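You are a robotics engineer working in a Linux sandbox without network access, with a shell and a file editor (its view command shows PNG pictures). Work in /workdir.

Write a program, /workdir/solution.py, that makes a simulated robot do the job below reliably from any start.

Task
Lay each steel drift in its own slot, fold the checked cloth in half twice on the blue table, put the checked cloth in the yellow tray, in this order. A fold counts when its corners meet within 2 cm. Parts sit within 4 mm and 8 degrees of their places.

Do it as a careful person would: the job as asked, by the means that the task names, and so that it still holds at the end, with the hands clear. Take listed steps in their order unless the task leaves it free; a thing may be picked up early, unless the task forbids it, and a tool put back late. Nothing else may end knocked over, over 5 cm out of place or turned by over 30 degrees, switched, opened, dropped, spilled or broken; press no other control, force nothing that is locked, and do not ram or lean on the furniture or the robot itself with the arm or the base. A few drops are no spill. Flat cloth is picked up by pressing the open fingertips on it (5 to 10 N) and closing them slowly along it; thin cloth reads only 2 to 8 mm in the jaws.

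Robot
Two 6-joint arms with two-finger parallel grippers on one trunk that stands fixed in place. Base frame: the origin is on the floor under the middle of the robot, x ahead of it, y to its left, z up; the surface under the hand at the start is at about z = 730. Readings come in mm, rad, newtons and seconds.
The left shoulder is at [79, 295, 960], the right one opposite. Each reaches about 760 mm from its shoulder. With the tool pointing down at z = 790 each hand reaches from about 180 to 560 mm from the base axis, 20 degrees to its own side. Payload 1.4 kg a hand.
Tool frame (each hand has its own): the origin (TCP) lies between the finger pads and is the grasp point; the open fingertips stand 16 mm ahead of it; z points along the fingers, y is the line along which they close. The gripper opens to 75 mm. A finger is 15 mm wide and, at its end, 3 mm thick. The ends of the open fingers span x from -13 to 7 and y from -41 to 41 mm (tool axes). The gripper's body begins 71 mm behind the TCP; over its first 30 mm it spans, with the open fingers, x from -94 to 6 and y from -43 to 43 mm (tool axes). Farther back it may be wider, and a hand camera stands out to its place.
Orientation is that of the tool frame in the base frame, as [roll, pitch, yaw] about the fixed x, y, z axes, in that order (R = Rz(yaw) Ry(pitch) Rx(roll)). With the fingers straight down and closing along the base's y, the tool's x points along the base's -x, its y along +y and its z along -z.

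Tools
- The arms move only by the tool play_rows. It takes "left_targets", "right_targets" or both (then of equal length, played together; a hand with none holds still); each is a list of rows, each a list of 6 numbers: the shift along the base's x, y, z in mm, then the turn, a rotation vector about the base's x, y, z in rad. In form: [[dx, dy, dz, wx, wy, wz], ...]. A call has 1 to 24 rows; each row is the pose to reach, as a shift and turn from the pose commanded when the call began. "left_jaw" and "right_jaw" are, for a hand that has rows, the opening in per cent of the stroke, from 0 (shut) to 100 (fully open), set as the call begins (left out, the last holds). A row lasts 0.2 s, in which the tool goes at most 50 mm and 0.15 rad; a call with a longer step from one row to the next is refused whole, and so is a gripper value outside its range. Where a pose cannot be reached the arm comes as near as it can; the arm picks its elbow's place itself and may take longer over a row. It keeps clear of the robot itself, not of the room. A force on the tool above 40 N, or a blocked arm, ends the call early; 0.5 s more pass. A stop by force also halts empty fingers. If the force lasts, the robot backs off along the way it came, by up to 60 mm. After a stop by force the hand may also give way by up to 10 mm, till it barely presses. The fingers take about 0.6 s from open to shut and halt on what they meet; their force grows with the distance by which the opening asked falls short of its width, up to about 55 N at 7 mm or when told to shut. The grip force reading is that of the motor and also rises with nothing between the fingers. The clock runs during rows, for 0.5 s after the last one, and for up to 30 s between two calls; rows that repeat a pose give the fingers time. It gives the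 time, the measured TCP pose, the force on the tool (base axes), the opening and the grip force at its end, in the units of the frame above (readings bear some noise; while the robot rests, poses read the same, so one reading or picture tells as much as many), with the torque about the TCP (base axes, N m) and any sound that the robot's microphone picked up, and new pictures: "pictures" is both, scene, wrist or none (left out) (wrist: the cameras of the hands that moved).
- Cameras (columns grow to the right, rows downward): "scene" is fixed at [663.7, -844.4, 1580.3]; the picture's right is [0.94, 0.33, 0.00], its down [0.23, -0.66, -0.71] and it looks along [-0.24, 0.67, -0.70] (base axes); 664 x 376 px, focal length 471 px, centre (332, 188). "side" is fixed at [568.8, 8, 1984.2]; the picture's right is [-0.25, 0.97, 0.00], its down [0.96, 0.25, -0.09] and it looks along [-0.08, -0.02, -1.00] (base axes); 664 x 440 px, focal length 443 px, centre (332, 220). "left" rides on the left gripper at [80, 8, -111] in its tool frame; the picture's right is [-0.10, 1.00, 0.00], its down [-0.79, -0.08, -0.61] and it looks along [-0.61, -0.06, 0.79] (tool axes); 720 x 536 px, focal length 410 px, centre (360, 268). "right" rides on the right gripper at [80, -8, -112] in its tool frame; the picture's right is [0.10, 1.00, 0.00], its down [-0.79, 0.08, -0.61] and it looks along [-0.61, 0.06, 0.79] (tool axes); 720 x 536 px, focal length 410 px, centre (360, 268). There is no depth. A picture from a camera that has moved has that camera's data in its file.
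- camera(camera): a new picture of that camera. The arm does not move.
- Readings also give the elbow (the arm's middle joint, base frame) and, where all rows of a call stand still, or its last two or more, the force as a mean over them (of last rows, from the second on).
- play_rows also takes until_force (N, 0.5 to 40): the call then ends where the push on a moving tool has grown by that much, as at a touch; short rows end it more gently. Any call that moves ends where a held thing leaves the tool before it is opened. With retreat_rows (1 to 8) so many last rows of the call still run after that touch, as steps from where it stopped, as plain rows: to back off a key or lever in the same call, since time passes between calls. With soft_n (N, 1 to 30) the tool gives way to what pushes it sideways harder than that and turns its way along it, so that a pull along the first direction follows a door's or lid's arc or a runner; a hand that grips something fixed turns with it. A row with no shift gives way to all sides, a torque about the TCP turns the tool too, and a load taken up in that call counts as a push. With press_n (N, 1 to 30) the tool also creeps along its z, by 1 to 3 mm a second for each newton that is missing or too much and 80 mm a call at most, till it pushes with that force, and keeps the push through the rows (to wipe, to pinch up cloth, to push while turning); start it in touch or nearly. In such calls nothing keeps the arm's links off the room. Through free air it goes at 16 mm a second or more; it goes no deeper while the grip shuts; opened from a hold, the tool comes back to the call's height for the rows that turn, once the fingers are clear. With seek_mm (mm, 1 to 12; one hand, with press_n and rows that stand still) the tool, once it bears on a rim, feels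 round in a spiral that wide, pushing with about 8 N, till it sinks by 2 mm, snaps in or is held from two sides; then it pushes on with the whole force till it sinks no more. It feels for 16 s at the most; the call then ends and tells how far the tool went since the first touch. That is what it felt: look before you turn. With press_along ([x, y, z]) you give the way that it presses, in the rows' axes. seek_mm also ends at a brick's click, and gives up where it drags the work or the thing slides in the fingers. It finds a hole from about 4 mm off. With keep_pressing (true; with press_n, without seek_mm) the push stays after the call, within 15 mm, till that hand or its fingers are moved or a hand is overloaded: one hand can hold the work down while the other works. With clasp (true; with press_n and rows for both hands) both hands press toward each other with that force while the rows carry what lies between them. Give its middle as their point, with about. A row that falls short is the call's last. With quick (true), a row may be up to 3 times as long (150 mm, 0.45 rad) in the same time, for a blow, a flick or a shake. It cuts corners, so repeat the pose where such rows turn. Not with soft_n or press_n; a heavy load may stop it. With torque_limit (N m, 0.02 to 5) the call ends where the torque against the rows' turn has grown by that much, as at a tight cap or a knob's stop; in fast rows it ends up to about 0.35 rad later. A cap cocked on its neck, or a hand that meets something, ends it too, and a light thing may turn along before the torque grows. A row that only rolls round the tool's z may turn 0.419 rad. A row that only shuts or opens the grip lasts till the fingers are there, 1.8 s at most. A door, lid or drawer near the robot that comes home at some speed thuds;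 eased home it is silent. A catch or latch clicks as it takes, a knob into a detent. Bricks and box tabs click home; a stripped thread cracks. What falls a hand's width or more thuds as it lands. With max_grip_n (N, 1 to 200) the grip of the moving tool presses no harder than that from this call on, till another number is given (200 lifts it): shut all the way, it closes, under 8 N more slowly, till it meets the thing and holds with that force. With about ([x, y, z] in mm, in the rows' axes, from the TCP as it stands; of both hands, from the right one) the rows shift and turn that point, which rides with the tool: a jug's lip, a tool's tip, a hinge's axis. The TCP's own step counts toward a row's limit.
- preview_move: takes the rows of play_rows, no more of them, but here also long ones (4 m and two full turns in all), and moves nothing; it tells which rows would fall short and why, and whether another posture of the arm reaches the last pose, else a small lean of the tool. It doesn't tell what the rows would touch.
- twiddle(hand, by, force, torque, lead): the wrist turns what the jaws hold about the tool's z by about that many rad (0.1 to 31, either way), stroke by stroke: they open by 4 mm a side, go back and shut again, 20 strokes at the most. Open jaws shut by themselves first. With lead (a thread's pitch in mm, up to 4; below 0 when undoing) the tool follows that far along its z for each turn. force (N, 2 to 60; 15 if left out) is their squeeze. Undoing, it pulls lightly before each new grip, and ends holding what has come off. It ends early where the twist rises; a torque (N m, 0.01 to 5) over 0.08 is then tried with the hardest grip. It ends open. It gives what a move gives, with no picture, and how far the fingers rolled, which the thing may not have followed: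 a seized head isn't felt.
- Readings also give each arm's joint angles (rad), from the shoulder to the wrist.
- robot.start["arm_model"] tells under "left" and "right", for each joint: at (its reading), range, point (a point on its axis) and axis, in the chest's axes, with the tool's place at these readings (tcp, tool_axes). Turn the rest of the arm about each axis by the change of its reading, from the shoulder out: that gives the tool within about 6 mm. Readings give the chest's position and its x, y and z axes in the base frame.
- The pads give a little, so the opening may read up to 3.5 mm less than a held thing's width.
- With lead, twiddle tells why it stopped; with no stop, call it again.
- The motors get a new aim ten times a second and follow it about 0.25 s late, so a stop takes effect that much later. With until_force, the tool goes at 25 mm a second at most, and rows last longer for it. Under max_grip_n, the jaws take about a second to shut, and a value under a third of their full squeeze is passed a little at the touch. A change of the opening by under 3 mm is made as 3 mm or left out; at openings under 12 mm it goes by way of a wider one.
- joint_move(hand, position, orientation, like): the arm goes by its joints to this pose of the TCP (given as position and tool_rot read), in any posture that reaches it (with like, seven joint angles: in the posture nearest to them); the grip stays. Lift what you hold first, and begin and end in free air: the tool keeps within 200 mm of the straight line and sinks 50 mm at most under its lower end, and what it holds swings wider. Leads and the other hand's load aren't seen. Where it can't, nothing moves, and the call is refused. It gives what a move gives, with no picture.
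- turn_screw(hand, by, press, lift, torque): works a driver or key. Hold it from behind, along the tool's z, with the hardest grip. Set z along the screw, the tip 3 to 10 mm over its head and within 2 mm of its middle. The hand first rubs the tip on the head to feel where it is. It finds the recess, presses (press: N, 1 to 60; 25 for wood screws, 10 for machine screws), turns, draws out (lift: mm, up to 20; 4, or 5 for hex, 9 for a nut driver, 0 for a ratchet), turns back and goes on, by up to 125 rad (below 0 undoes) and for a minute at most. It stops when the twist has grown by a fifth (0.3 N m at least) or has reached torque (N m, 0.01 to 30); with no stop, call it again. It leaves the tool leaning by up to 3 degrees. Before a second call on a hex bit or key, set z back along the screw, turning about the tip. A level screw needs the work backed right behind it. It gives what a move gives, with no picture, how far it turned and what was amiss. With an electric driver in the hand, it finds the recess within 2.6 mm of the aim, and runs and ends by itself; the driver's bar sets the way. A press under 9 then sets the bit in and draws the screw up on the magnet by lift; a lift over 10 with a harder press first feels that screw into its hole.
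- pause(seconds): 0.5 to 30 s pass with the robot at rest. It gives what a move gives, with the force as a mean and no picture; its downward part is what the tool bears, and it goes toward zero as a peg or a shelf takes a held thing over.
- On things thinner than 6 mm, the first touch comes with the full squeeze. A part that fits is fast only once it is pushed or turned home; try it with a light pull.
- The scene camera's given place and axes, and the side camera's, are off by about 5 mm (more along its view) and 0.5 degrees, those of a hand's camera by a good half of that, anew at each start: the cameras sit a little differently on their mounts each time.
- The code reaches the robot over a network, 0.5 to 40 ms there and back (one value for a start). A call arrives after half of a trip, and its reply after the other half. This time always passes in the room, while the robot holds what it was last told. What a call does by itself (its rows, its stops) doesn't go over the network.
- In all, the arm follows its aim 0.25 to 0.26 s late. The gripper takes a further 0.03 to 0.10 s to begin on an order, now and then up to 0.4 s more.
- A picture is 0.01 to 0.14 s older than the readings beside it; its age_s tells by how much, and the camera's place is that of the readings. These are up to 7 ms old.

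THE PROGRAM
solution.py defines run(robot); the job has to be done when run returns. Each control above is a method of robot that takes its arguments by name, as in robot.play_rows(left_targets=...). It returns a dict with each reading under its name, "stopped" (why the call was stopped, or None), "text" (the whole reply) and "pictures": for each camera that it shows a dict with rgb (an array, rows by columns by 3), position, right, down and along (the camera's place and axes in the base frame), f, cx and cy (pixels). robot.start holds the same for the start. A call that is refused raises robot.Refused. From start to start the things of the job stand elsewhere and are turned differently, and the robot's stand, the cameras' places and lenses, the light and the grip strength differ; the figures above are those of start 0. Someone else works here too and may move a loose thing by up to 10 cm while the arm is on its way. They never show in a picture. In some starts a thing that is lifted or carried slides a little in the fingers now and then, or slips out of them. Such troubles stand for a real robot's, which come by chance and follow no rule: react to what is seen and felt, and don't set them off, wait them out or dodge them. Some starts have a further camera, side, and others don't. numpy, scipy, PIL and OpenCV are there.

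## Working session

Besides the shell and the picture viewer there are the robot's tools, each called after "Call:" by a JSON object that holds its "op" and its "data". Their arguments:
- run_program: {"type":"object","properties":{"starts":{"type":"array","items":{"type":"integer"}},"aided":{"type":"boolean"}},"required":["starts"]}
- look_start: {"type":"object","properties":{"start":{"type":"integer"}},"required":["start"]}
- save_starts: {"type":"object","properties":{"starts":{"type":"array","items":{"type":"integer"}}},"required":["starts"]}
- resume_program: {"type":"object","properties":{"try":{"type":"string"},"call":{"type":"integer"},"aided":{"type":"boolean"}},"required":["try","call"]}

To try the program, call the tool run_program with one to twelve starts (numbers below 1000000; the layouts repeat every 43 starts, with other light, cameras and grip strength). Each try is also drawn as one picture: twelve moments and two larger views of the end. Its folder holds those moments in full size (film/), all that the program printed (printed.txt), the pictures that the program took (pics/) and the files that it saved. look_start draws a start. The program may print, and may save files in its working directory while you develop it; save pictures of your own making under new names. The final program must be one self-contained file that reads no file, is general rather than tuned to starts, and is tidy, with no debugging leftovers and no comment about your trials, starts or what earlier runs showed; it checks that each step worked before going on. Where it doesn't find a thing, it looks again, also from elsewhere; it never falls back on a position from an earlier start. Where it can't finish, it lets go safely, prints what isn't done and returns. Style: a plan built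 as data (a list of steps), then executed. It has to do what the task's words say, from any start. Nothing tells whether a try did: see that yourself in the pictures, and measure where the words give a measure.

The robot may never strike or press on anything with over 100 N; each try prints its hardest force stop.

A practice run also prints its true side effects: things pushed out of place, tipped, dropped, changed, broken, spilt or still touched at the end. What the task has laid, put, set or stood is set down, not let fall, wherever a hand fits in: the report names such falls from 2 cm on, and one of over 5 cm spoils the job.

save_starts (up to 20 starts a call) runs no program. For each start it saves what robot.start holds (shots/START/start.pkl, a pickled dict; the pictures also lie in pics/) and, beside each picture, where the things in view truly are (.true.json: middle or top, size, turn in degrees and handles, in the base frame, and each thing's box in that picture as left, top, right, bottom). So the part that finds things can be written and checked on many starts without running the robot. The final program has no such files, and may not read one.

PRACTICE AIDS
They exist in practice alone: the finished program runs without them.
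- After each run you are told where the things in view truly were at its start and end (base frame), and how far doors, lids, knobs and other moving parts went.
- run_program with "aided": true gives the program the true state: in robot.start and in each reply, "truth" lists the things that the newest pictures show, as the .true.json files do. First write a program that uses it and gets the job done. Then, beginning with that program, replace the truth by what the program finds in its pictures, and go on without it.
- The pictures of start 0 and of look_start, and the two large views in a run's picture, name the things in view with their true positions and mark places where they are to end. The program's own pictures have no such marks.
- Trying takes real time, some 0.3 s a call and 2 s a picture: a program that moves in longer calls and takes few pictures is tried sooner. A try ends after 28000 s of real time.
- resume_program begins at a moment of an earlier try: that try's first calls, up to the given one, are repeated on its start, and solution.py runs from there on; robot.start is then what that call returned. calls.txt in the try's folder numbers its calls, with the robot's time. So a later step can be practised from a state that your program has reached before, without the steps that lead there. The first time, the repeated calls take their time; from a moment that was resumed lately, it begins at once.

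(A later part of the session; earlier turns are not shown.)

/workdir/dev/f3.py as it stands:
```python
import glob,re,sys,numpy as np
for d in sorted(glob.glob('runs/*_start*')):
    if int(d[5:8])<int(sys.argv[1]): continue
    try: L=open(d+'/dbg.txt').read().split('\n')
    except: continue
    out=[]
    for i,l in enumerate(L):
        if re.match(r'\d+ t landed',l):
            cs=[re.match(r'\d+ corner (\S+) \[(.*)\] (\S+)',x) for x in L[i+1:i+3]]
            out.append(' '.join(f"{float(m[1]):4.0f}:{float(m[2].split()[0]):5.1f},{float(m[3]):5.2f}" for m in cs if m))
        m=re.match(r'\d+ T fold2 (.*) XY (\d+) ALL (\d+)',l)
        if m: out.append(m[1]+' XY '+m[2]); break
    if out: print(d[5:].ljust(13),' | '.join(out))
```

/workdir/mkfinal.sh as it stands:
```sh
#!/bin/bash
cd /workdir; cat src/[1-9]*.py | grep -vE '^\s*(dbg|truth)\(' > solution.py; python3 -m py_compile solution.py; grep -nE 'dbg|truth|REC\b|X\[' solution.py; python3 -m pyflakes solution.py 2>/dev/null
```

Call:
{"op": "run_program", "data": {"starts": [344,357,358,360,319,321,322,323,325,326,327,328], "aided": true}}

```text
start 344: the program ran to its end; ended at 327 s after 172 calls; force stops 0; side effects: none; picture: runs/135_start344/film.png
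truly, at the start (base frame, mm): long drift middle [384.0, 187.0, 738.0], turned 103.0 degrees; medium drift middle [362.0, 377.0, 738.0], turned -97.0 degrees; short drift middle [303.0, 168.0, 738.0], turned 123.0 degrees; stubby drift middle [432.0, 330.0, 738.0], turned -136.0 degrees; tiny drift middle [458.0, 145.0, 738.0], turned -45.0 degrees; checked cloth middle [493.0, -95.0, 731.0], its own corners [[316.0, 39.0, 731.0], [361.0, -270.0, 731.0], [673.0, -228.0, 731.0], [628.0, 84.0, 731.0]], 100% lying open; blue table top [545.0, -15.0, 730.0], turned -90.0 degrees; yellow tray top [422.0, -390.0, 734.0], turned -96.0 degrees; yellow tray middle [422.0, -390.0, 745.0], turned -96.0 degrees
truly, at the end (base frame, mm): long drift middle [384.0, 187.0, 738.0], turned 103.0 degrees; medium drift middle [362.0, 377.0, 738.0], turned -97.0 degrees; short drift middle [303.0, 168.0, 738.0], turned 123.0 degrees; stubby drift middle [432.0, 330.0, 738.0], turned -136.0 degrees; tiny drift middle [458.0, 145.0, 738.0], turned -45.0 degrees; checked cloth middle [423.0, -384.0, 738.0], its own corners [[501.0, -320.0, 737.0], [508.0, -318.0, 740.0], [507.0, -319.0, 742.0], [504.0, -321.0, 735.0]], 27% lying open; blue table top [545.0, -15.0, 730.0], turned -90.0 degrees; yellow tray top [422.0, -390.0, 734.0], turned -96.0 degrees; yellow tray middle [422.0, -390.0, 745.0], turned -96.0 degrees
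The drifts lie in their slots, and the folded cloth lies in the tray.
56 scoop jaws 2.9 2.9 behind 0.0 | 69 fold1 L -4,2,1 R 1,4,8 top 9 | 78 fold1 L 0,4,1 R 3,0,7 top 8 | 93 scoop jaws 3.9 4.9 behind 0.0 | 96 fold1 L -1,3,1 R 1,2,5 top 12 | 104 fold1 L -1,4,1 R 1,1,6 top 8 | 119 scoop jaws 5.2 7.0 behind 0.0 | 133 fold2 -1,3,2 8,0,4 2,-1,6 XY 9 ALL 9 top 24 | 148 fold2 -4,-1,2 1,7,4 1,2,5 XY 9 ALL 9 top 24 | 171 seen [ 414.7 -381.5] -0.11 [161.2 153.6] 1.02 off [-2.4  6.7] | 171 end -3,1,2 4,3,5 3,2,7 XY 7 ALL 7 top 23

start 357: the program ran to its end; ended at 389 s after 194 calls; force stops 0; side effects: none; picture: runs/135_start357/film.png
truly, at the start (base frame, mm): long drift middle [405.0, 260.0, 738.0], turned -92.0 degrees; medium drift middle [345.0, 279.0, 738.0], turned 89.0 degrees; short drift middle [493.0, 305.0, 738.0], turned 147.0 degrees; stubby drift middle [517.0, 441.0, 738.0], turned -161.0 degrees; tiny drift middle [435.0, 131.0, 738.0], turned -5.0 degrees; checked cloth middle [535.0, -35.0, 731.0], its own corners [[362.0, 103.0, 731.0], [400.0, -210.0, 731.0], [712.0, -173.0, 731.0], [674.0, 141.0, 731.0]], 100% lying open; blue table top [595.0, 35.0, 730.0], turned -90.0 degrees; yellow tray top [587.0, -355.0, 734.0], turned -87.0 degrees
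truly, at the end (base frame, mm): long drift middle [405.0, 260.0, 738.0], turned -92.0 degrees; medium drift middle [345.0, 279.0, 738.0], turned 89.0 degrees; short drift middle [493.0, 305.0, 738.0], turned 147.0 degrees; stubby drift middle [517.0, 441.0, 738.0], turned -161.0 degrees; tiny drift middle [436.0, 131.0, 738.0], turned -3.0 degrees; checked cloth middle [587.0, -365.0, 738.0], its own corners [[664.0, -295.0, 736.0], [666.0, -293.0, 740.0], [669.0, -300.0, 740.0], [666.0, -298.0, 735.0]], 27% lying open; blue table top [595.0, 35.0, 730.0], turned -90.0 degrees; yellow tray top [587.0, -355.0, 734.0], turned -87.0 degrees; yellow tray middle [587.0, -355.0, 745.0], turned -87.0 degrees
truly, parts that move: top tool chest drawer slides from 0 (shut) to 375 (open) mm: 0 at the start, 0 to 0 on the way, 0 at the end
The drifts lie in their slots, and the folded cloth lies in the tray.
56 scoop jaws 2.4 2.6 behind 0.0 | 69 fold1 L -6,2,3 R 1,4,5 top 9 | 78 fold1 L 1,3,1 R 3,0,4 top 8 | 91 scoop jaws 3.8 4.8 behind 0.0 | 94 fold1 L 1,3,1 R 4,1,2 top 13 | 102 fold1 L 1,4,2 R 3,0,2 top 11 | 115 scoop jaws 4.3 5.3 behind 0.0 | 118 fold1 L 1,3,2 R 4,0,2 top 11 | 126 fold1 L 1,4,2 R 2,0,2 top 8 | 141 scoop jaws 5.0 6.5 behind 0.0 | 155 fold2 1,2,1 5,2,7 -1,-2,6 XY 7 ALL 8 top 17 | 170 fold2 -2,1,1 -2,5,6 2,-2,6 XY 8 ALL 8 top 16 | 193 seen [ 578.5 -358.3] -0.06 [156.5 148.5] 1.02 off [-5.2 -5.5] | 193 end -2,3,1 0,5,5 3,-2,5 XY 7 ALL 8 top 21

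start 358: the program ran to its end; ended at 328 s after 174 calls; force stops 0; side effects: none; picture: runs/135_start358/film.png
truly, at the start (base frame, mm): long drift middle [292.0, 326.0, 738.0], turned -84.0 degrees; medium drift middle [240.0, 157.0, 738.0], turned -91.0 degrees; short drift middle [402.0, 254.0, 738.0], turned -83.0 degrees; stubby drift middle [400.0, 408.0, 738.0], turned 25.0 degrees; tiny drift middle [241.0, 299.0, 738.0], turned 101.0 degrees; checked cloth middle [441.0, -49.0, 731.0], its own corners [[266.0, 87.0, 731.0], [308.0, -225.0, 731.0], [619.0, -184.0, 731.0], [579.0, 128.0, 731.0]], 100% lying open; blue table top [495.0, 35.0, 730.0], turned -90.0 degrees; yellow tray top [374.0, -344.0, 734.0], turned -95.0 degrees; yellow tray middle [374.0, -344.0, 745.0], turned -95.0 degrees
truly, at the end (base frame, mm): long drift middle [292.0, 326.0, 738.0], turned -84.0 degrees; medium drift middle [240.0, 157.0, 738.0], turned -91.0 degrees; short drift middle [402.0, 254.0, 738.0], turned -83.0 degrees; stubby drift middle [400.0, 408.0, 738.0], turned 25.0 degrees; tiny drift middle [241.0, 299.0, 738.0], turned 101.0 degrees; checked cloth middle [381.0, -340.0, 739.0], its own corners [[461.0, -276.0, 736.0], [462.0, -273.0, 740.0], [464.0, -273.0, 742.0], [464.0, -279.0, 735.0]], 27% lying open; blue table top [495.0, 35.0, 730.0], turned -90.0 degrees; yellow tray top [374.0, -344.0, 734.0], turned -95.0 degrees; yellow tray middle [374.0, -344.0, 745.0], turned -95.0 degrees
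  157  2 (right hand): the force on the tool changed by as much as w
The drifts lie in their slots, and the folded cloth lies in the tray.
56 scoop jaws 2.4 2.4 behind 0.0 | 69 fold1 L -4,4,2 R 1,5,4 top 10 | 78 fold1 L 2,5,2 R 5,1,4 top 10 | 93 scoop jaws 3.8 5.1 behind 0.0 | 96 fold1 L 2,5,2 R 7,3,3 top 13 | 104 fold1 L 2,5,2 R 4,1,2 top 9 | 119 scoop jaws 3.8 6.2 behind 0.0 | 133 fold2 2,4,1 11,7,5 8,4,6 XY 13 ALL 13 top 24 | 148 fold2 -4,2,1 -5,12,5 -2,9,5 XY 13 ALL 13 top 23 | 171 seen [ 377.  -341.4] -0.1 [159.9 153.1] 1.02 off [1.1 6.4] | 171 end -3,3,1 -2,6,5 0,6,7 XY 6 ALL 9 top 24

start 360: the program ran to its end; ended at 279 s after 144 calls; force stops 0; side effects: none; picture: runs/135_start360/film.png
truly, at the start (base frame, mm): long drift middle [410.0, 280.0, 738.0], turned -90.0 degrees; medium drift middle [342.0, 244.0, 738.0], turned 125.0 degrees; short drift middle [388.0, 392.0, 738.0], turned -170.0 degrees; stubby drift middle [509.0, 379.0, 738.0], turned -103.0 degrees; tiny drift middle [445.0, 149.0, 738.0], turned -92.0 degrees; checked cloth middle [505.0, -25.0, 731.0], its own corners [[325.0, 105.0, 731.0], [378.0, -207.0, 731.0], [688.0, -155.0, 731.0], [636.0, 157.0, 731.0]], 100% lying open; blue table top [595.0, 35.0, 730.0], turned -90.0 degrees; yellow tray top [613.0, -318.0, 734.0], turned -90.0 degrees
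truly, at the end (base frame, mm): long drift middle [410.0, 280.0, 738.0], turned -90.0 degrees; medium drift middle [342.0, 244.0, 738.0], turned 125.0 degrees; short drift middle [388.0, 392.0, 738.0], turned -170.0 degrees; stubby drift middle [509.0, 379.0, 738.0], turned -103.0 degrees; tiny drift middle [479.0, 150.0, 738.0], turned -25.0 degrees; checked cloth middle [597.0, -328.0, 738.0], its own corners [[666.0, -255.0, 736.0], [674.0, -253.0, 739.0], [675.0, -258.0, 740.0], [672.0, -258.0, 735.0]], 27% lying open; blue table top [595.0, 35.0, 730.0], turned -90.0 degrees; yellow tray top [613.0, -318.0, 734.0], turned -90.0 degrees
The drifts lie in their slots, and the folded cloth lies in the tray.
56 scoop jaws 2.3 2.3 behind 0.0 | 69 fold1 L -11,-1,8 R 0,7,6 top 12 | 78 fold1 L -1,6,2 R 6,2,6 top 13 | 91 scoop jaws 3.5 7.4 behind 0.0 | 105 fold2 -1,7,2 7,1,4 1,-1,5 XY 10 ALL 10 top 20 | 120 fold2 -6,1,2 1,7,4 2,0,5 XY 9 ALL 9 top 19 | 143 seen [ 590.  -318.5] 0.01 [156.1 147.3] 1.02 off [-20.   -8.5] | 143 end -6,3,1 2,5,4 3,0,5 XY 9 ALL 10 top 24

start 319: the program ran to its end; ended at 280 s after 147 calls; force stops 0; side effects: none; picture: runs/135_start319/film.png
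truly, at the start (base frame, mm): long drift middle [311.0, 294.0, 738.0], turned -90.0 degrees; medium drift middle [255.0, 202.0, 738.0], turned -70.0 degrees; short drift middle [381.0, 116.0, 738.0], turned -168.0 degrees; stubby drift middle [380.0, 366.0, 738.0], turned -115.0 degrees; tiny drift middle [371.0, 185.0, 738.0], turned -135.0 degrees; checked cloth middle [435.0, -85.0, 731.0], its own corners [[262.0, 53.0, 731.0], [300.0, -260.0, 731.0], [612.0, -223.0, 731.0], [574.0, 91.0, 731.0]], 100% lying open; blue table top [495.0, -15.0, 730.0], turned -90.0 degrees; yellow tray top [510.0, -387.0, 734.0], turned -85.0 degrees
truly, at the end (base frame, mm): long drift middle [311.0, 294.0, 738.0], turned -90.0 degrees; medium drift middle [255.0, 202.0, 738.0], turned -70.0 degrees; short drift middle [381.0, 116.0, 738.0], turned -168.0 degrees; stubby drift middle [380.0, 366.0, 738.0], turned -115.0 degrees; tiny drift middle [371.0, 185.0, 738.0], turned -135.0 degrees; checked cloth middle [511.0, -405.0, 738.0], its own corners [[580.0, -330.0, 737.0], [581.0, -325.0, 739.0], [581.0, -328.0, 740.0], [584.0, -331.0, 735.0]], 26% lying open; blue table top [495.0, -15.0, 730.0], turned -90.0 degrees; yellow tray top [510.0, -387.0, 734.0], turned -85.0 degrees; yellow tray middle [510.0, -387.0, 745.0], turned -85.0 degrees
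  128  2 (right hand): the force on the tool changed by as much as w
The drifts lie in their slots, and the folded cloth lies in the tray.
54 scoop jaws 2.4 2.7 behind 0.0 | 68 fold1 L -7,3,3 R 1,5,6 top 10 | 77 fold1 L 1,7,3 R 4,1,6 top 10 | 92 scoop jaws 6.1 6.1 behind 0.0 | 106 fold2 1,5,1 7,8,6 1,4,6 XY 10 ALL 12 top 21 | 121 fold2 -4,3,1 -5,9,6 -3,2,6 XY 10 ALL 11 top 21 | 144 seen [ 505.4 -403.3] 0.07 [155.9 147. ] 1.03 off [ -5.1 -13.5] | 144 end -4,1,2 -3,6,4 -3,3,5 XY 6 ALL 7 top 26

start 321: the program ran to its end; ended at 337 s after 177 calls; force stops 0; side effects: none; picture: runs/135_start321/film.png
truly, at the start (base frame, mm): long drift middle [435.0, 348.0, 738.0], turned -90.0 degrees; medium drift middle [336.0, 382.0, 738.0], turned -89.0 degrees; short drift middle [396.0, 190.0, 738.0], turned 171.0 degrees; stubby drift middle [479.0, 509.0, 738.0], turned 40.0 degrees; tiny drift middle [482.0, 251.0, 738.0], turned 84.0 degrees; checked cloth middle [485.0, 15.0, 731.0], its own corners [[312.0, 153.0, 731.0], [350.0, -160.0, 731.0], [662.0, -123.0, 731.0], [625.0, 191.0, 731.0]], 100% lying open; blue table top [545.0, 85.0, 730.0], turned -90.0 degrees; yellow tray top [602.0, -293.0, 734.0], turned -91.0 degrees
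truly, at the end (base frame, mm): long drift middle [435.0, 348.0, 738.0], turned -90.0 degrees; medium drift middle [336.0, 382.0, 738.0], turned -89.0 degrees; short drift middle [396.0, 192.0, 738.0], turned 173.0 degrees; stubby drift middle [479.0, 509.0, 738.0], turned 40.0 degrees; tiny drift middle [482.0, 251.0, 738.0], turned 84.0 degrees; checked cloth middle [604.0, -258.0, 739.0], its own corners [[673.0, -186.0, 737.0], [678.0, -185.0, 738.0], [676.0, -186.0, 740.0], [675.0, -185.0, 735.0]], 26% lying open; blue table top [545.0, 85.0, 730.0], turned -90.0 degrees; yellow tray top [602.0, -293.0, 734.0], turned -91.0 degrees; yellow tray middle [602.0, -293.0, 745.0], turned -91.0 degrees
  147  2 (right hand): the held thing left the tool; the commanded p
The drifts lie in their slots, and the folded cloth lies in the tray.
54 scoop jaws 2.7 2.4 behind 0.0 | 68 fold1 L -8,0,12 R 0,7,6 top 13 | 77 fold1 L 1,6,2 R 6,1,6 top 7 | 92 scoop jaws 3.9 7.8 behind 0.0 | 106 fold2 1,5,1 9,1,4 6,1,7 XY 9 ALL 9 top 21 | 121 fold2 -5,3,1 2,9,4 1,6,7 XY 9 ALL 10 top 21 | 139 seen off None | 141 end -4,3,1 3,9,3 4,6,4 XY 9 ALL 9 top 29 | 160 end -2,-3,2 3,1,4 6,-18,4 XY 19 ALL 19 top 33 | 165 end -2,-1,2 3,0,3 3,-7,5 XY 7 ALL 9 top 32 | 170 end -2,-1,2 3,0,3 1,-1,5 XY 5 ALL 5 top 32 | 174 seen [ 599.4 -252.7] 0.05 [158.1 140.4] 1.02 off [-2.6 39.3] | 174 end -2,-1,2 3,0,3 1,-1,5 XY 5 ALL 5 top 32

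start 322: the program ran to its end; ended at 314 s after 169 calls; force stops 0; side effects: none; picture: runs/135_start322/film.png
truly, at the start (base frame, mm): long drift middle [411.0, 333.0, 738.0], turned -94.0 degrees; medium drift middle [276.0, 190.0, 738.0], turned 83.0 degrees; short drift middle [334.0, 220.0, 738.0], turned -89.0 degrees; stubby drift middle [289.0, 423.0, 738.0], turned -81.0 degrees; tiny drift middle [335.0, 383.0, 738.0], turned 85.0 degrees; checked cloth middle [435.0, -35.0, 731.0], its own corners [[262.0, 103.0, 731.0], [300.0, -210.0, 731.0], [612.0, -173.0, 731.0], [574.0, 141.0, 731.0]], 100% lying open; blue table top [495.0, 35.0, 730.0], turned -90.0 degrees; yellow tray top [471.0, -319.0, 734.0], turned -88.0 degrees; yellow tray middle [471.0, -319.0, 745.0], turned -88.0 degrees
truly, at the end (base frame, mm): long drift middle [411.0, 333.0, 738.0], turned -94.0 degrees; medium drift middle [276.0, 190.0, 738.0], turned 83.0 degrees; short drift middle [334.0, 220.0, 738.0], turned -89.0 degrees; stubby drift middle [289.0, 423.0, 738.0], turned -81.0 degrees; tiny drift middle [335.0, 383.0, 738.0], turned 85.0 degrees; checked cloth middle [477.0, -284.0, 739.0], its own corners [[550.0, -208.0, 737.0], [546.0, -208.0, 739.0], [546.0, -209.0, 741.0], [553.0, -208.0, 735.0]], 27% lying open; blue table top [495.0, 35.0, 730.0], turned -90.0 degrees; yellow tray top [471.0, -319.0, 734.0], turned -88.0 degrees; yellow tray middle [471.0, -319.0, 745.0], turned -88.0 degrees
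The drifts lie in their slots, and the folded cloth lies in the tray.
54 scoop jaws 2.5 2.5 behind 0.0 | 67 fold1 L -6,4,2 R 0,4,7 top 9 | 76 fold1 L 1,5,2 R 4,2,7 top 9 | 91 scoop jaws 3.6 6.2 behind 0.0 | 105 fold2 3,4,2 3,4,8 -1,0,8 XY 5 ALL 9 top 28 | 120 fold2 -4,3,2 -4,3,9 1,-1,8 XY 6 ALL 10 top 28 | 138 seen [473.6 -32.1] 0.64 [145.6  79.6] 0.6 off [  1.  287.2] | 140 end -4,3,2 -4,2,9 1,-2,8 XY 7 ALL 10 top 28 | 159 end -3,0,2 -7,0,7 -4,-11,5 XY 11 ALL 12 top 30 | 163 end -4,0,2 -7,0,6 -7,-3,7 XY 7 ALL 10 top 27 | 166 end -3,0,2 -7,0,4 -7,-1,6 XY 7 ALL 9 top 27 | 168 seen [ 472.8 -286.5] 0.04 [154.4 143.8] 1.02 off [ 0.2 32.8] | 168 end -3,0,2 -7,0,4 -7,-1,6 XY 7 ALL 9 top 27

start 323: the program ran to its end; ended at 271 s after 143 calls; force stops 0; side effects: none; picture: runs/135_start323/film.png
truly, at the start (base frame, mm): long drift middle [355.0, 220.0, 738.0], turned -90.0 degrees; medium drift middle [304.0, 134.0, 738.0], turned 89.0 degrees; short drift middle [409.0, 214.0, 738.0], turned -91.0 degrees; stubby drift middle [424.0, 353.0, 738.0], turned 10.0 degrees; tiny drift middle [411.0, 115.0, 738.0], turned -172.0 degrees; checked cloth middle [485.0, -85.0, 731.0], its own corners [[312.0, 53.0, 731.0], [350.0, -260.0, 731.0], [662.0, -223.0, 731.0], [624.0, 91.0, 731.0]], 100% lying open; blue table top [545.0, -15.0, 730.0], turned -90.0 degrees; yellow tray top [464.0, -406.0, 734.0], turned -90.0 degrees
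truly, at the end (base frame, mm): long drift middle [355.0, 220.0, 738.0], turned -90.0 degrees; medium drift middle [304.0, 134.0, 738.0], turned 89.0 degrees; short drift middle [409.0, 214.0, 738.0], turned -91.0 degrees; stubby drift middle [424.0, 353.0, 738.0], turned 10.0 degrees; tiny drift middle [411.0, 115.0, 738.0], turned -172.0 degrees; checked cloth middle [462.0, -414.0, 738.0], its own corners [[536.0, -340.0, 736.0], [535.0, -337.0, 742.0], [537.0, -342.0, 742.0], [539.0, -342.0, 735.0]], 27% lying open; blue table top [545.0, -15.0, 730.0], turned -90.0 degrees; yellow tray top [464.0, -406.0, 734.0], turned -90.0 degrees; yellow tray middle [464.0, -406.0, 745.0], turned -90.0 degrees
truly, parts that move: top tool chest drawer slides from 0 (shut) to 375 (open) mm: 0 at the start, 0 to 0 on the way, 0 at the end
The drifts lie in their slots, and the folded cloth lies in the tray.
55 scoop jaws 2.3 2.3 behind 0.0 | 68 fold1 L -4,2,1 R -1,4,6 top 9 | 77 fold1 L 1,3,1 R 3,2,6 top 7 | 92 scoop jaws 6.5 6.1 behind 0.0 | 106 fold2 1,2,1 5,4,6 0,1,6 XY 6 ALL 8 top 18 | 121 fold2 -2,2,1 -3,6,7 -1,1,7 XY 6 ALL 9 top 18 | 142 seen [ 453.5 -414.5] 0.0 [156.6 149.1] 1.03 off [-6.5 -4.5] | 142 end -3,2,1 -4,5,7 -2,0,7 XY 6 ALL 9 top 24

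start 325: the program ran to its end; ended at 272 s after 147 calls; force stops 0; side effects: none; picture: runs/135_start325/film.png
truly, at the start (base frame, mm): long drift middle [278.0, 188.0, 738.0], turned -90.0 degrees; medium drift middle [344.0, 139.0, 738.0], turned -89.0 degrees; short drift middle [475.0, 372.0, 738.0], turned 73.0 degrees; stubby drift middle [354.0, 256.0, 738.0], turned 4.0 degrees; tiny drift middle [359.0, 345.0, 738.0], turned 65.0 degrees; checked cloth middle [466.0, -84.0, 731.0], its own corners [[287.0, 47.0, 731.0], [339.0, -265.0, 731.0], [648.0, -214.0, 731.0], [598.0, 97.0, 731.0]], 100% lying open; blue table top [545.0, -15.0, 730.0], turned -90.0 degrees; yellow tray top [428.0, -382.0, 734.0], turned -88.0 degrees; yellow tray middle [428.0, -382.0, 745.0], turned -88.0 degrees
truly, at the end (base frame, mm): long drift middle [278.0, 188.0, 738.0], turned -90.0 degrees; medium drift middle [372.0, 145.0, 738.0], turned -63.0 degrees; short drift middle [475.0, 372.0, 738.0], turned 73.0 degrees; stubby drift middle [354.0, 256.0, 738.0], turned 4.0 degrees; tiny drift middle [359.0, 345.0, 738.0], turned 65.0 degrees; checked cloth middle [435.0, -383.0, 738.0], its own corners [[508.0, -310.0, 736.0], [510.0, -308.0, 741.0], [512.0, -312.0, 741.0], [511.0, -313.0, 735.0]], 27% lying open; blue table top [545.0, -15.0, 730.0], turned -90.0 degrees; yellow tray top [428.0, -382.0, 734.0], turned -88.0 degrees; yellow tray middle [428.0, -382.0, 745.0], turned -88.0 degrees
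The drifts lie in their slots, and the folded cloth lies in the tray.
56 scoop jaws 2.4 2.4 behind 0.0 | 70 fold1 L -5,4,2 R 0,5,6 top 10 | 79 fold1 L 2,4,1 R 4,2,6 top 8 | 94 scoop jaws 4.1 6.7 behind 0.0 | 109 fold2 2,4,1 9,3,5 4,-1,5 XY 9 ALL 10 top 24 | 124 fold2 -3,4,1 0,9,5 2,4,5 XY 9 ALL 10 top 23 | 146 seen [ 429.  -383.2] -0.01 [157.9 152.8] 1.02 off [ 1.5 -0.6] | 146 end -3,3,1 -1,5,6 1,1,6 XY 5 ALL 7 top 22

start 326: the program ran to its end; ended at 275 s after 142 calls; force stops 0; side effects: none; picture: runs/135_start326/film.png
truly, at the start (base frame, mm): long drift middle [372.0, 219.0, 738.0], turned -74.0 degrees; medium drift middle [286.0, 237.0, 738.0], turned 93.0 degrees; short drift middle [346.0, 391.0, 738.0], turned -161.0 degrees; stubby drift middle [435.0, 285.0, 738.0], turned 94.0 degrees; tiny drift middle [446.0, 115.0, 738.0], turned -99.0 degrees; checked cloth middle [492.0, -93.0, 731.0], its own corners [[316.0, 42.0, 731.0], [361.0, -271.0, 731.0], [671.0, -227.0, 731.0], [628.0, 85.0, 731.0]], 100% lying open; blue table top [545.0, -15.0, 730.0], turned -90.0 degrees; yellow tray top [483.0, -386.0, 734.0], turned -84.0 degrees; yellow tray middle [483.0, -386.0, 745.0], turned -84.0 degrees
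truly, at the end (base frame, mm): long drift middle [372.0, 219.0, 738.0], turned -74.0 degrees; medium drift middle [286.0, 237.0, 738.0], turned 93.0 degrees; short drift middle [346.0, 391.0, 738.0], turned -161.0 degrees; stubby drift middle [435.0, 285.0, 738.0], turned 94.0 degrees; tiny drift middle [446.0, 115.0, 738.0], turned -99.0 degrees; checked cloth middle [472.0, -396.0, 738.0], its own corners [[530.0, -311.0, 736.0], [535.0, -310.0, 740.0], [537.0, -313.0, 741.0], [534.0, -313.0, 735.0]], 27% lying open; blue table top [545.0, -15.0, 730.0], turned -90.0 degrees; yellow tray top [483.0, -386.0, 734.0], turned -84.0 degrees; yellow tray middle [483.0, -386.0, 745.0], turned -84.0 degrees
The drifts lie in their slots, and the folded cloth lies in the tray.
54 scoop jaws 2.2 2.4 behind 0.0 | 68 fold1 L -6,3,3 R -1,5,5 top 9 | 77 fold1 L 2,6,2 R 4,1,5 top 8 | 91 scoop jaws 3.8 6.7 behind 0.0 | 105 fold2 2,5,2 4,0,6 -1,-3,6 XY 8 ALL 9 top 19 | 120 fold2 -4,3,2 1,5,6 3,0,6 XY 7 ALL 8 top 19 | 141 seen [ 466.6 -396.5] 0.16 [160.7 154.4] 1.03 off [ -9.4 -10.3] | 141 end -4,2,1 1,3,5 3,0,6 XY 7 ALL 8 top 25

start 327: the program ran to its end; ended at 334 s after 174 calls; force stops 0; side effects: none; picture: runs/135_start327/film.png
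truly, at the start (base frame, mm): long drift middle [446.0, 208.0, 738.0], turned -93.0 degrees; medium drift middle [337.0, 205.0, 738.0], turned 126.0 degrees; short drift middle [407.0, 221.0, 738.0], turned -88.0 degrees; stubby drift middle [419.0, 359.0, 738.0], turned 111.0 degrees; tiny drift middle [380.0, 105.0, 738.0], turned -170.0 degrees; checked cloth middle [485.0, -85.0, 731.0], its own corners [[312.0, 53.0, 731.0], [350.0, -260.0, 731.0], [662.0, -223.0, 731.0], [624.0, 91.0, 731.0]], 100% lying open; blue table top [545.0, -15.0, 730.0], turned -90.0 degrees; yellow tray top [488.0, -406.0, 734.0], turned -91.0 degrees; yellow tray middle [488.0, -406.0, 745.0], turned -91.0 degrees
truly, at the end (base frame, mm): long drift middle [446.0, 208.0, 738.0], turned -93.0 degrees; medium drift middle [337.0, 205.0, 738.0], turned 126.0 degrees; short drift middle [407.0, 221.0, 738.0], turned -88.0 degrees; stubby drift middle [419.0, 359.0, 738.0], turned 111.0 degrees; tiny drift middle [380.0, 105.0, 738.0], turned -170.0 degrees; checked cloth middle [483.0, -412.0, 738.0], its own corners [[553.0, -338.0, 736.0], [557.0, -335.0, 741.0], [558.0, -337.0, 742.0], [555.0, -340.0, 735.0]], 27% lying open; blue table top [545.0, -15.0, 730.0], turned -90.0 degrees; yellow tray top [488.0, -406.0, 734.0], turned -91.0 degrees; yellow tray middle [488.0, -406.0, 745.0], turned -91.0 degrees
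truly, parts that move: top tool chest drawer slides from 0 (shut) to 375 (open) mm: 0 at the start, 0 to 0 on the way, 0 at the end
  156  2 (right hand): the force on the tool changed by as much as w
The drifts lie in their slots, and the folded cloth lies in the tray.
55 scoop jaws 2.3 2.3 behind 0.0 | 69 fold1 L -5,2,2 R -1,5,4 top 9 | 78 fold1 L 1,3,2 R 4,2,4 top 7 | 93 scoop jaws 3.9 5.1 behind 0.0 | 96 fold1 L 1,3,2 R 5,1,5 top 14 | 104 fold1 L 1,3,2 R 5,1,4 top 12 | 117 scoop jaws 3.7 6.2 behind 0.0 | 132 fold2 0,2,1 8,1,7 4,-1,8 XY 8 ALL 10 top 22 | 147 fold2 -2,1,1 1,8,7 2,4,8 XY 8 ALL 10 top 21 | 171 seen [ 475.9 -412.9] 0.01 [159.1 154.6] 1.02 off [-10.1  -4.2] | 171 end -2,2,1 2,5,6 3,3,7 XY 5 ALL 8 top 25

start 328: the program ran to its end; ended at 329 s after 171 calls; force stops 0; side effects: none; picture: runs/135_start328/film.png
truly, at the start (base frame, mm): long drift middle [310.0, 280.0, 738.0], turned -90.0 degrees; medium drift middle [254.0, 292.0, 738.0], turned -103.0 degrees; short drift middle [398.0, 389.0, 738.0], turned -84.0 degrees; stubby drift middle [393.0, 242.0, 738.0], turned -107.0 degrees; tiny drift middle [330.0, 140.0, 738.0], turned -30.0 degrees; checked cloth middle [435.0, -35.0, 731.0], its own corners [[262.0, 103.0, 731.0], [300.0, -210.0, 731.0], [612.0, -173.0, 731.0], [575.0, 141.0, 731.0]], 100% lying open; blue table top [495.0, 35.0, 730.0], turned -90.0 degrees; yellow tray top [396.0, -344.0, 734.0], turned -92.0 degrees; yellow tray middle [396.0, -344.0, 745.0], turned -92.0 degrees
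truly, at the end (base frame, mm): long drift middle [310.0, 280.0, 738.0], turned -90.0 degrees; medium drift middle [254.0, 292.0, 738.0], turned -103.0 degrees; short drift middle [398.0, 389.0, 738.0], turned -84.0 degrees; stubby drift middle [393.0, 242.0, 738.0], turned -107.0 degrees; tiny drift middle [330.0, 140.0, 738.0], turned -30.0 degrees; checked cloth middle [399.0, -346.0, 738.0], its own corners [[476.0, -276.0, 736.0], [475.0, -272.0, 742.0], [476.0, -276.0, 742.0], [478.0, -279.0, 735.0]], 27% lying open; blue table top [495.0, 35.0, 730.0], turned -90.0 degrees; yellow tray top [396.0, -344.0, 734.0], turned -92.0 degrees; yellow tray middle [396.0, -344.0, 745.0], turned -92.0 degrees
The drifts lie in their slots, and the folded cloth lies in the tray.
56 scoop jaws 2.4 2.8 behind 0.0 | 70 fold1 L -5,2,1 R 1,9,8 top 10 | 79 fold1 L 1,4,4 R 8,2,7 top 9 | 93 scoop jaws 4.2 4.9 behind 0.0 | 96 fold1 L 0,4,4 R 6,3,4 top 14 | 104 fold1 L 2,4,3 R 4,2,2 top 10 | 118 scoop jaws 4.2 6.6 behind 0.0 | 132 fold2 2,4,1 9,6,8 3,2,7 XY 10 ALL 13 top 25 | 147 fold2 -4,2,1 -5,10,9 -3,3,7 XY 11 ALL 14 top 24 | 170 seen [ 393.4 -347.1] -0.03 [157.5 152.5] 1.03 off [-4.6  0.6] | 170 end -2,3,1 -3,7,7 -2,3,7 XY 7 ALL 10 top 22
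```

```bash
cd /workdir; python3 dev/f4.py 135 | sed "s/'//g"; python3 dev/f3.py 135 | cut -d'|' -f2 | tr '\n' ';'
```

```text
135_319 hi>sp [0. 0.] sp>la [-5. -2.] la>op [-3.  2.] seen -1.1 off [9. 5.] [2. 3.] XY 10 j (6.1, 6.1) 4.6 end 6
135_321 hi>sp [0. 0.] sp>la [-6. -1.] la>op [-6.  4.] seen -5.9 off [ 9. -2.] [ 6. -1.] XY 9 j (3.9, 7.8) 1.9 end 5
135_322 hi>sp [0. 0.] sp>la [ 2. -9.] la>op [-12.  -1.] seen 11.9 off [4. 3.] [-1.  0.] XY 5 j (3.6, 6.2) 0.0 end 7
135_323 hi>sp [0. 0.] sp>la [-1. -2.] la>op [-10.   3.] seen 1. off [6. 2.] [0. 1.] XY 6 j (6.5, 6.1) 4.4 end 6
135_325 hi>sp [2. 0.] sp>la [-4. -3.] la>op [-6.  0.] seen -1.1 off [ 9. -0.] [ 3. -2.] XY 9 j (4.1, 6.7) 3.8 end 5
135_326 hi>sp [-1. -1.] sp>la [ 1. -0.] la>op [-13.   2.] seen -0.2 off [ 4. -1.] [-2. -3.] XY 8 j (3.8, 6.7) 4.5 end 7
135_327 hi>sp [3. 1.] sp>la [-5. -2.] la>op [-4.  3.] seen -4.3 off [ 8. -2.] [ 3. -2.] XY 8 j (3.9, 5.1) 3.7 end 5
135_328 hi>sp [-2. -0.] sp>la [-5. -1.] la>op [-11.   1.] seen -3.1 off [11.  3.] [4. 1.] XY 10 j (4.2, 4.9) 3.5 end 7
135_344 hi>sp [0. 0.] sp>la [-7. -2.] la>op [-8.  2.] seen -4.1 off [ 8. -3.] [ 2. -2.] XY 9 j (3.9, 4.9) 3.9 end 7
135_357 hi>sp [0. 0.] sp>la [-2. -3.] la>op [-8.  6.] seen -0.7 off [5. 0.] [-2. -2.] XY 7 j (3.8, 4.8) 4.3 end 7
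135_358 hi>sp [0. 0.] sp>la [-7. -4.] la>op [-9.  1.] seen -1.8 off [13.  3.] [9. 1.] XY 13 j (3.8, 5.1) 3.5 end 6
135_360 hi>sp [-1.  0.] sp>la [-4. -2.] la>op [-13.   1.] seen -2.9 off [ 7. -1.] [ 1. -1.] XY 10 j (3.5, 7.4) 4.3 end 9
  200:  2.6,-0.06  157: -1.9,-0.03 ;  245: -4.2,-0.01  256: -6.2,-0.03 ;  147: 22.4,-0.15   60:  6.1,-0.12 ;   77:  1.8, 0.00  110:  0.9, 0.00 ;   86:  2.2,-0.06   79: -2.1,-0.01 ;  121: -1.5, 0.02  129:  1.7, 0.03 ;  360: -3.6, 0.02  238: -2.9, 0.00 ;  202:  0.0,-0.06  175: -5.2,-0.01 ;  200: -1.3,-0.03  182: -5.3,-0.03 ;   91:  1.1,-0.01  135: -1.4, 0.00 ;  142:  3.0,-0.06  222: -4.4,-0.04 ;   91: -0.5,-0.03   68: -3.2, 0.00 ;
```

```bash
cd /workdir && ./mkfinal.sh && wc -l solution.py && cat mkfinal.sh && python3 -m pyflakes solution.py; awk 'length>125' solution.py | wc -l
```

```text
3
```

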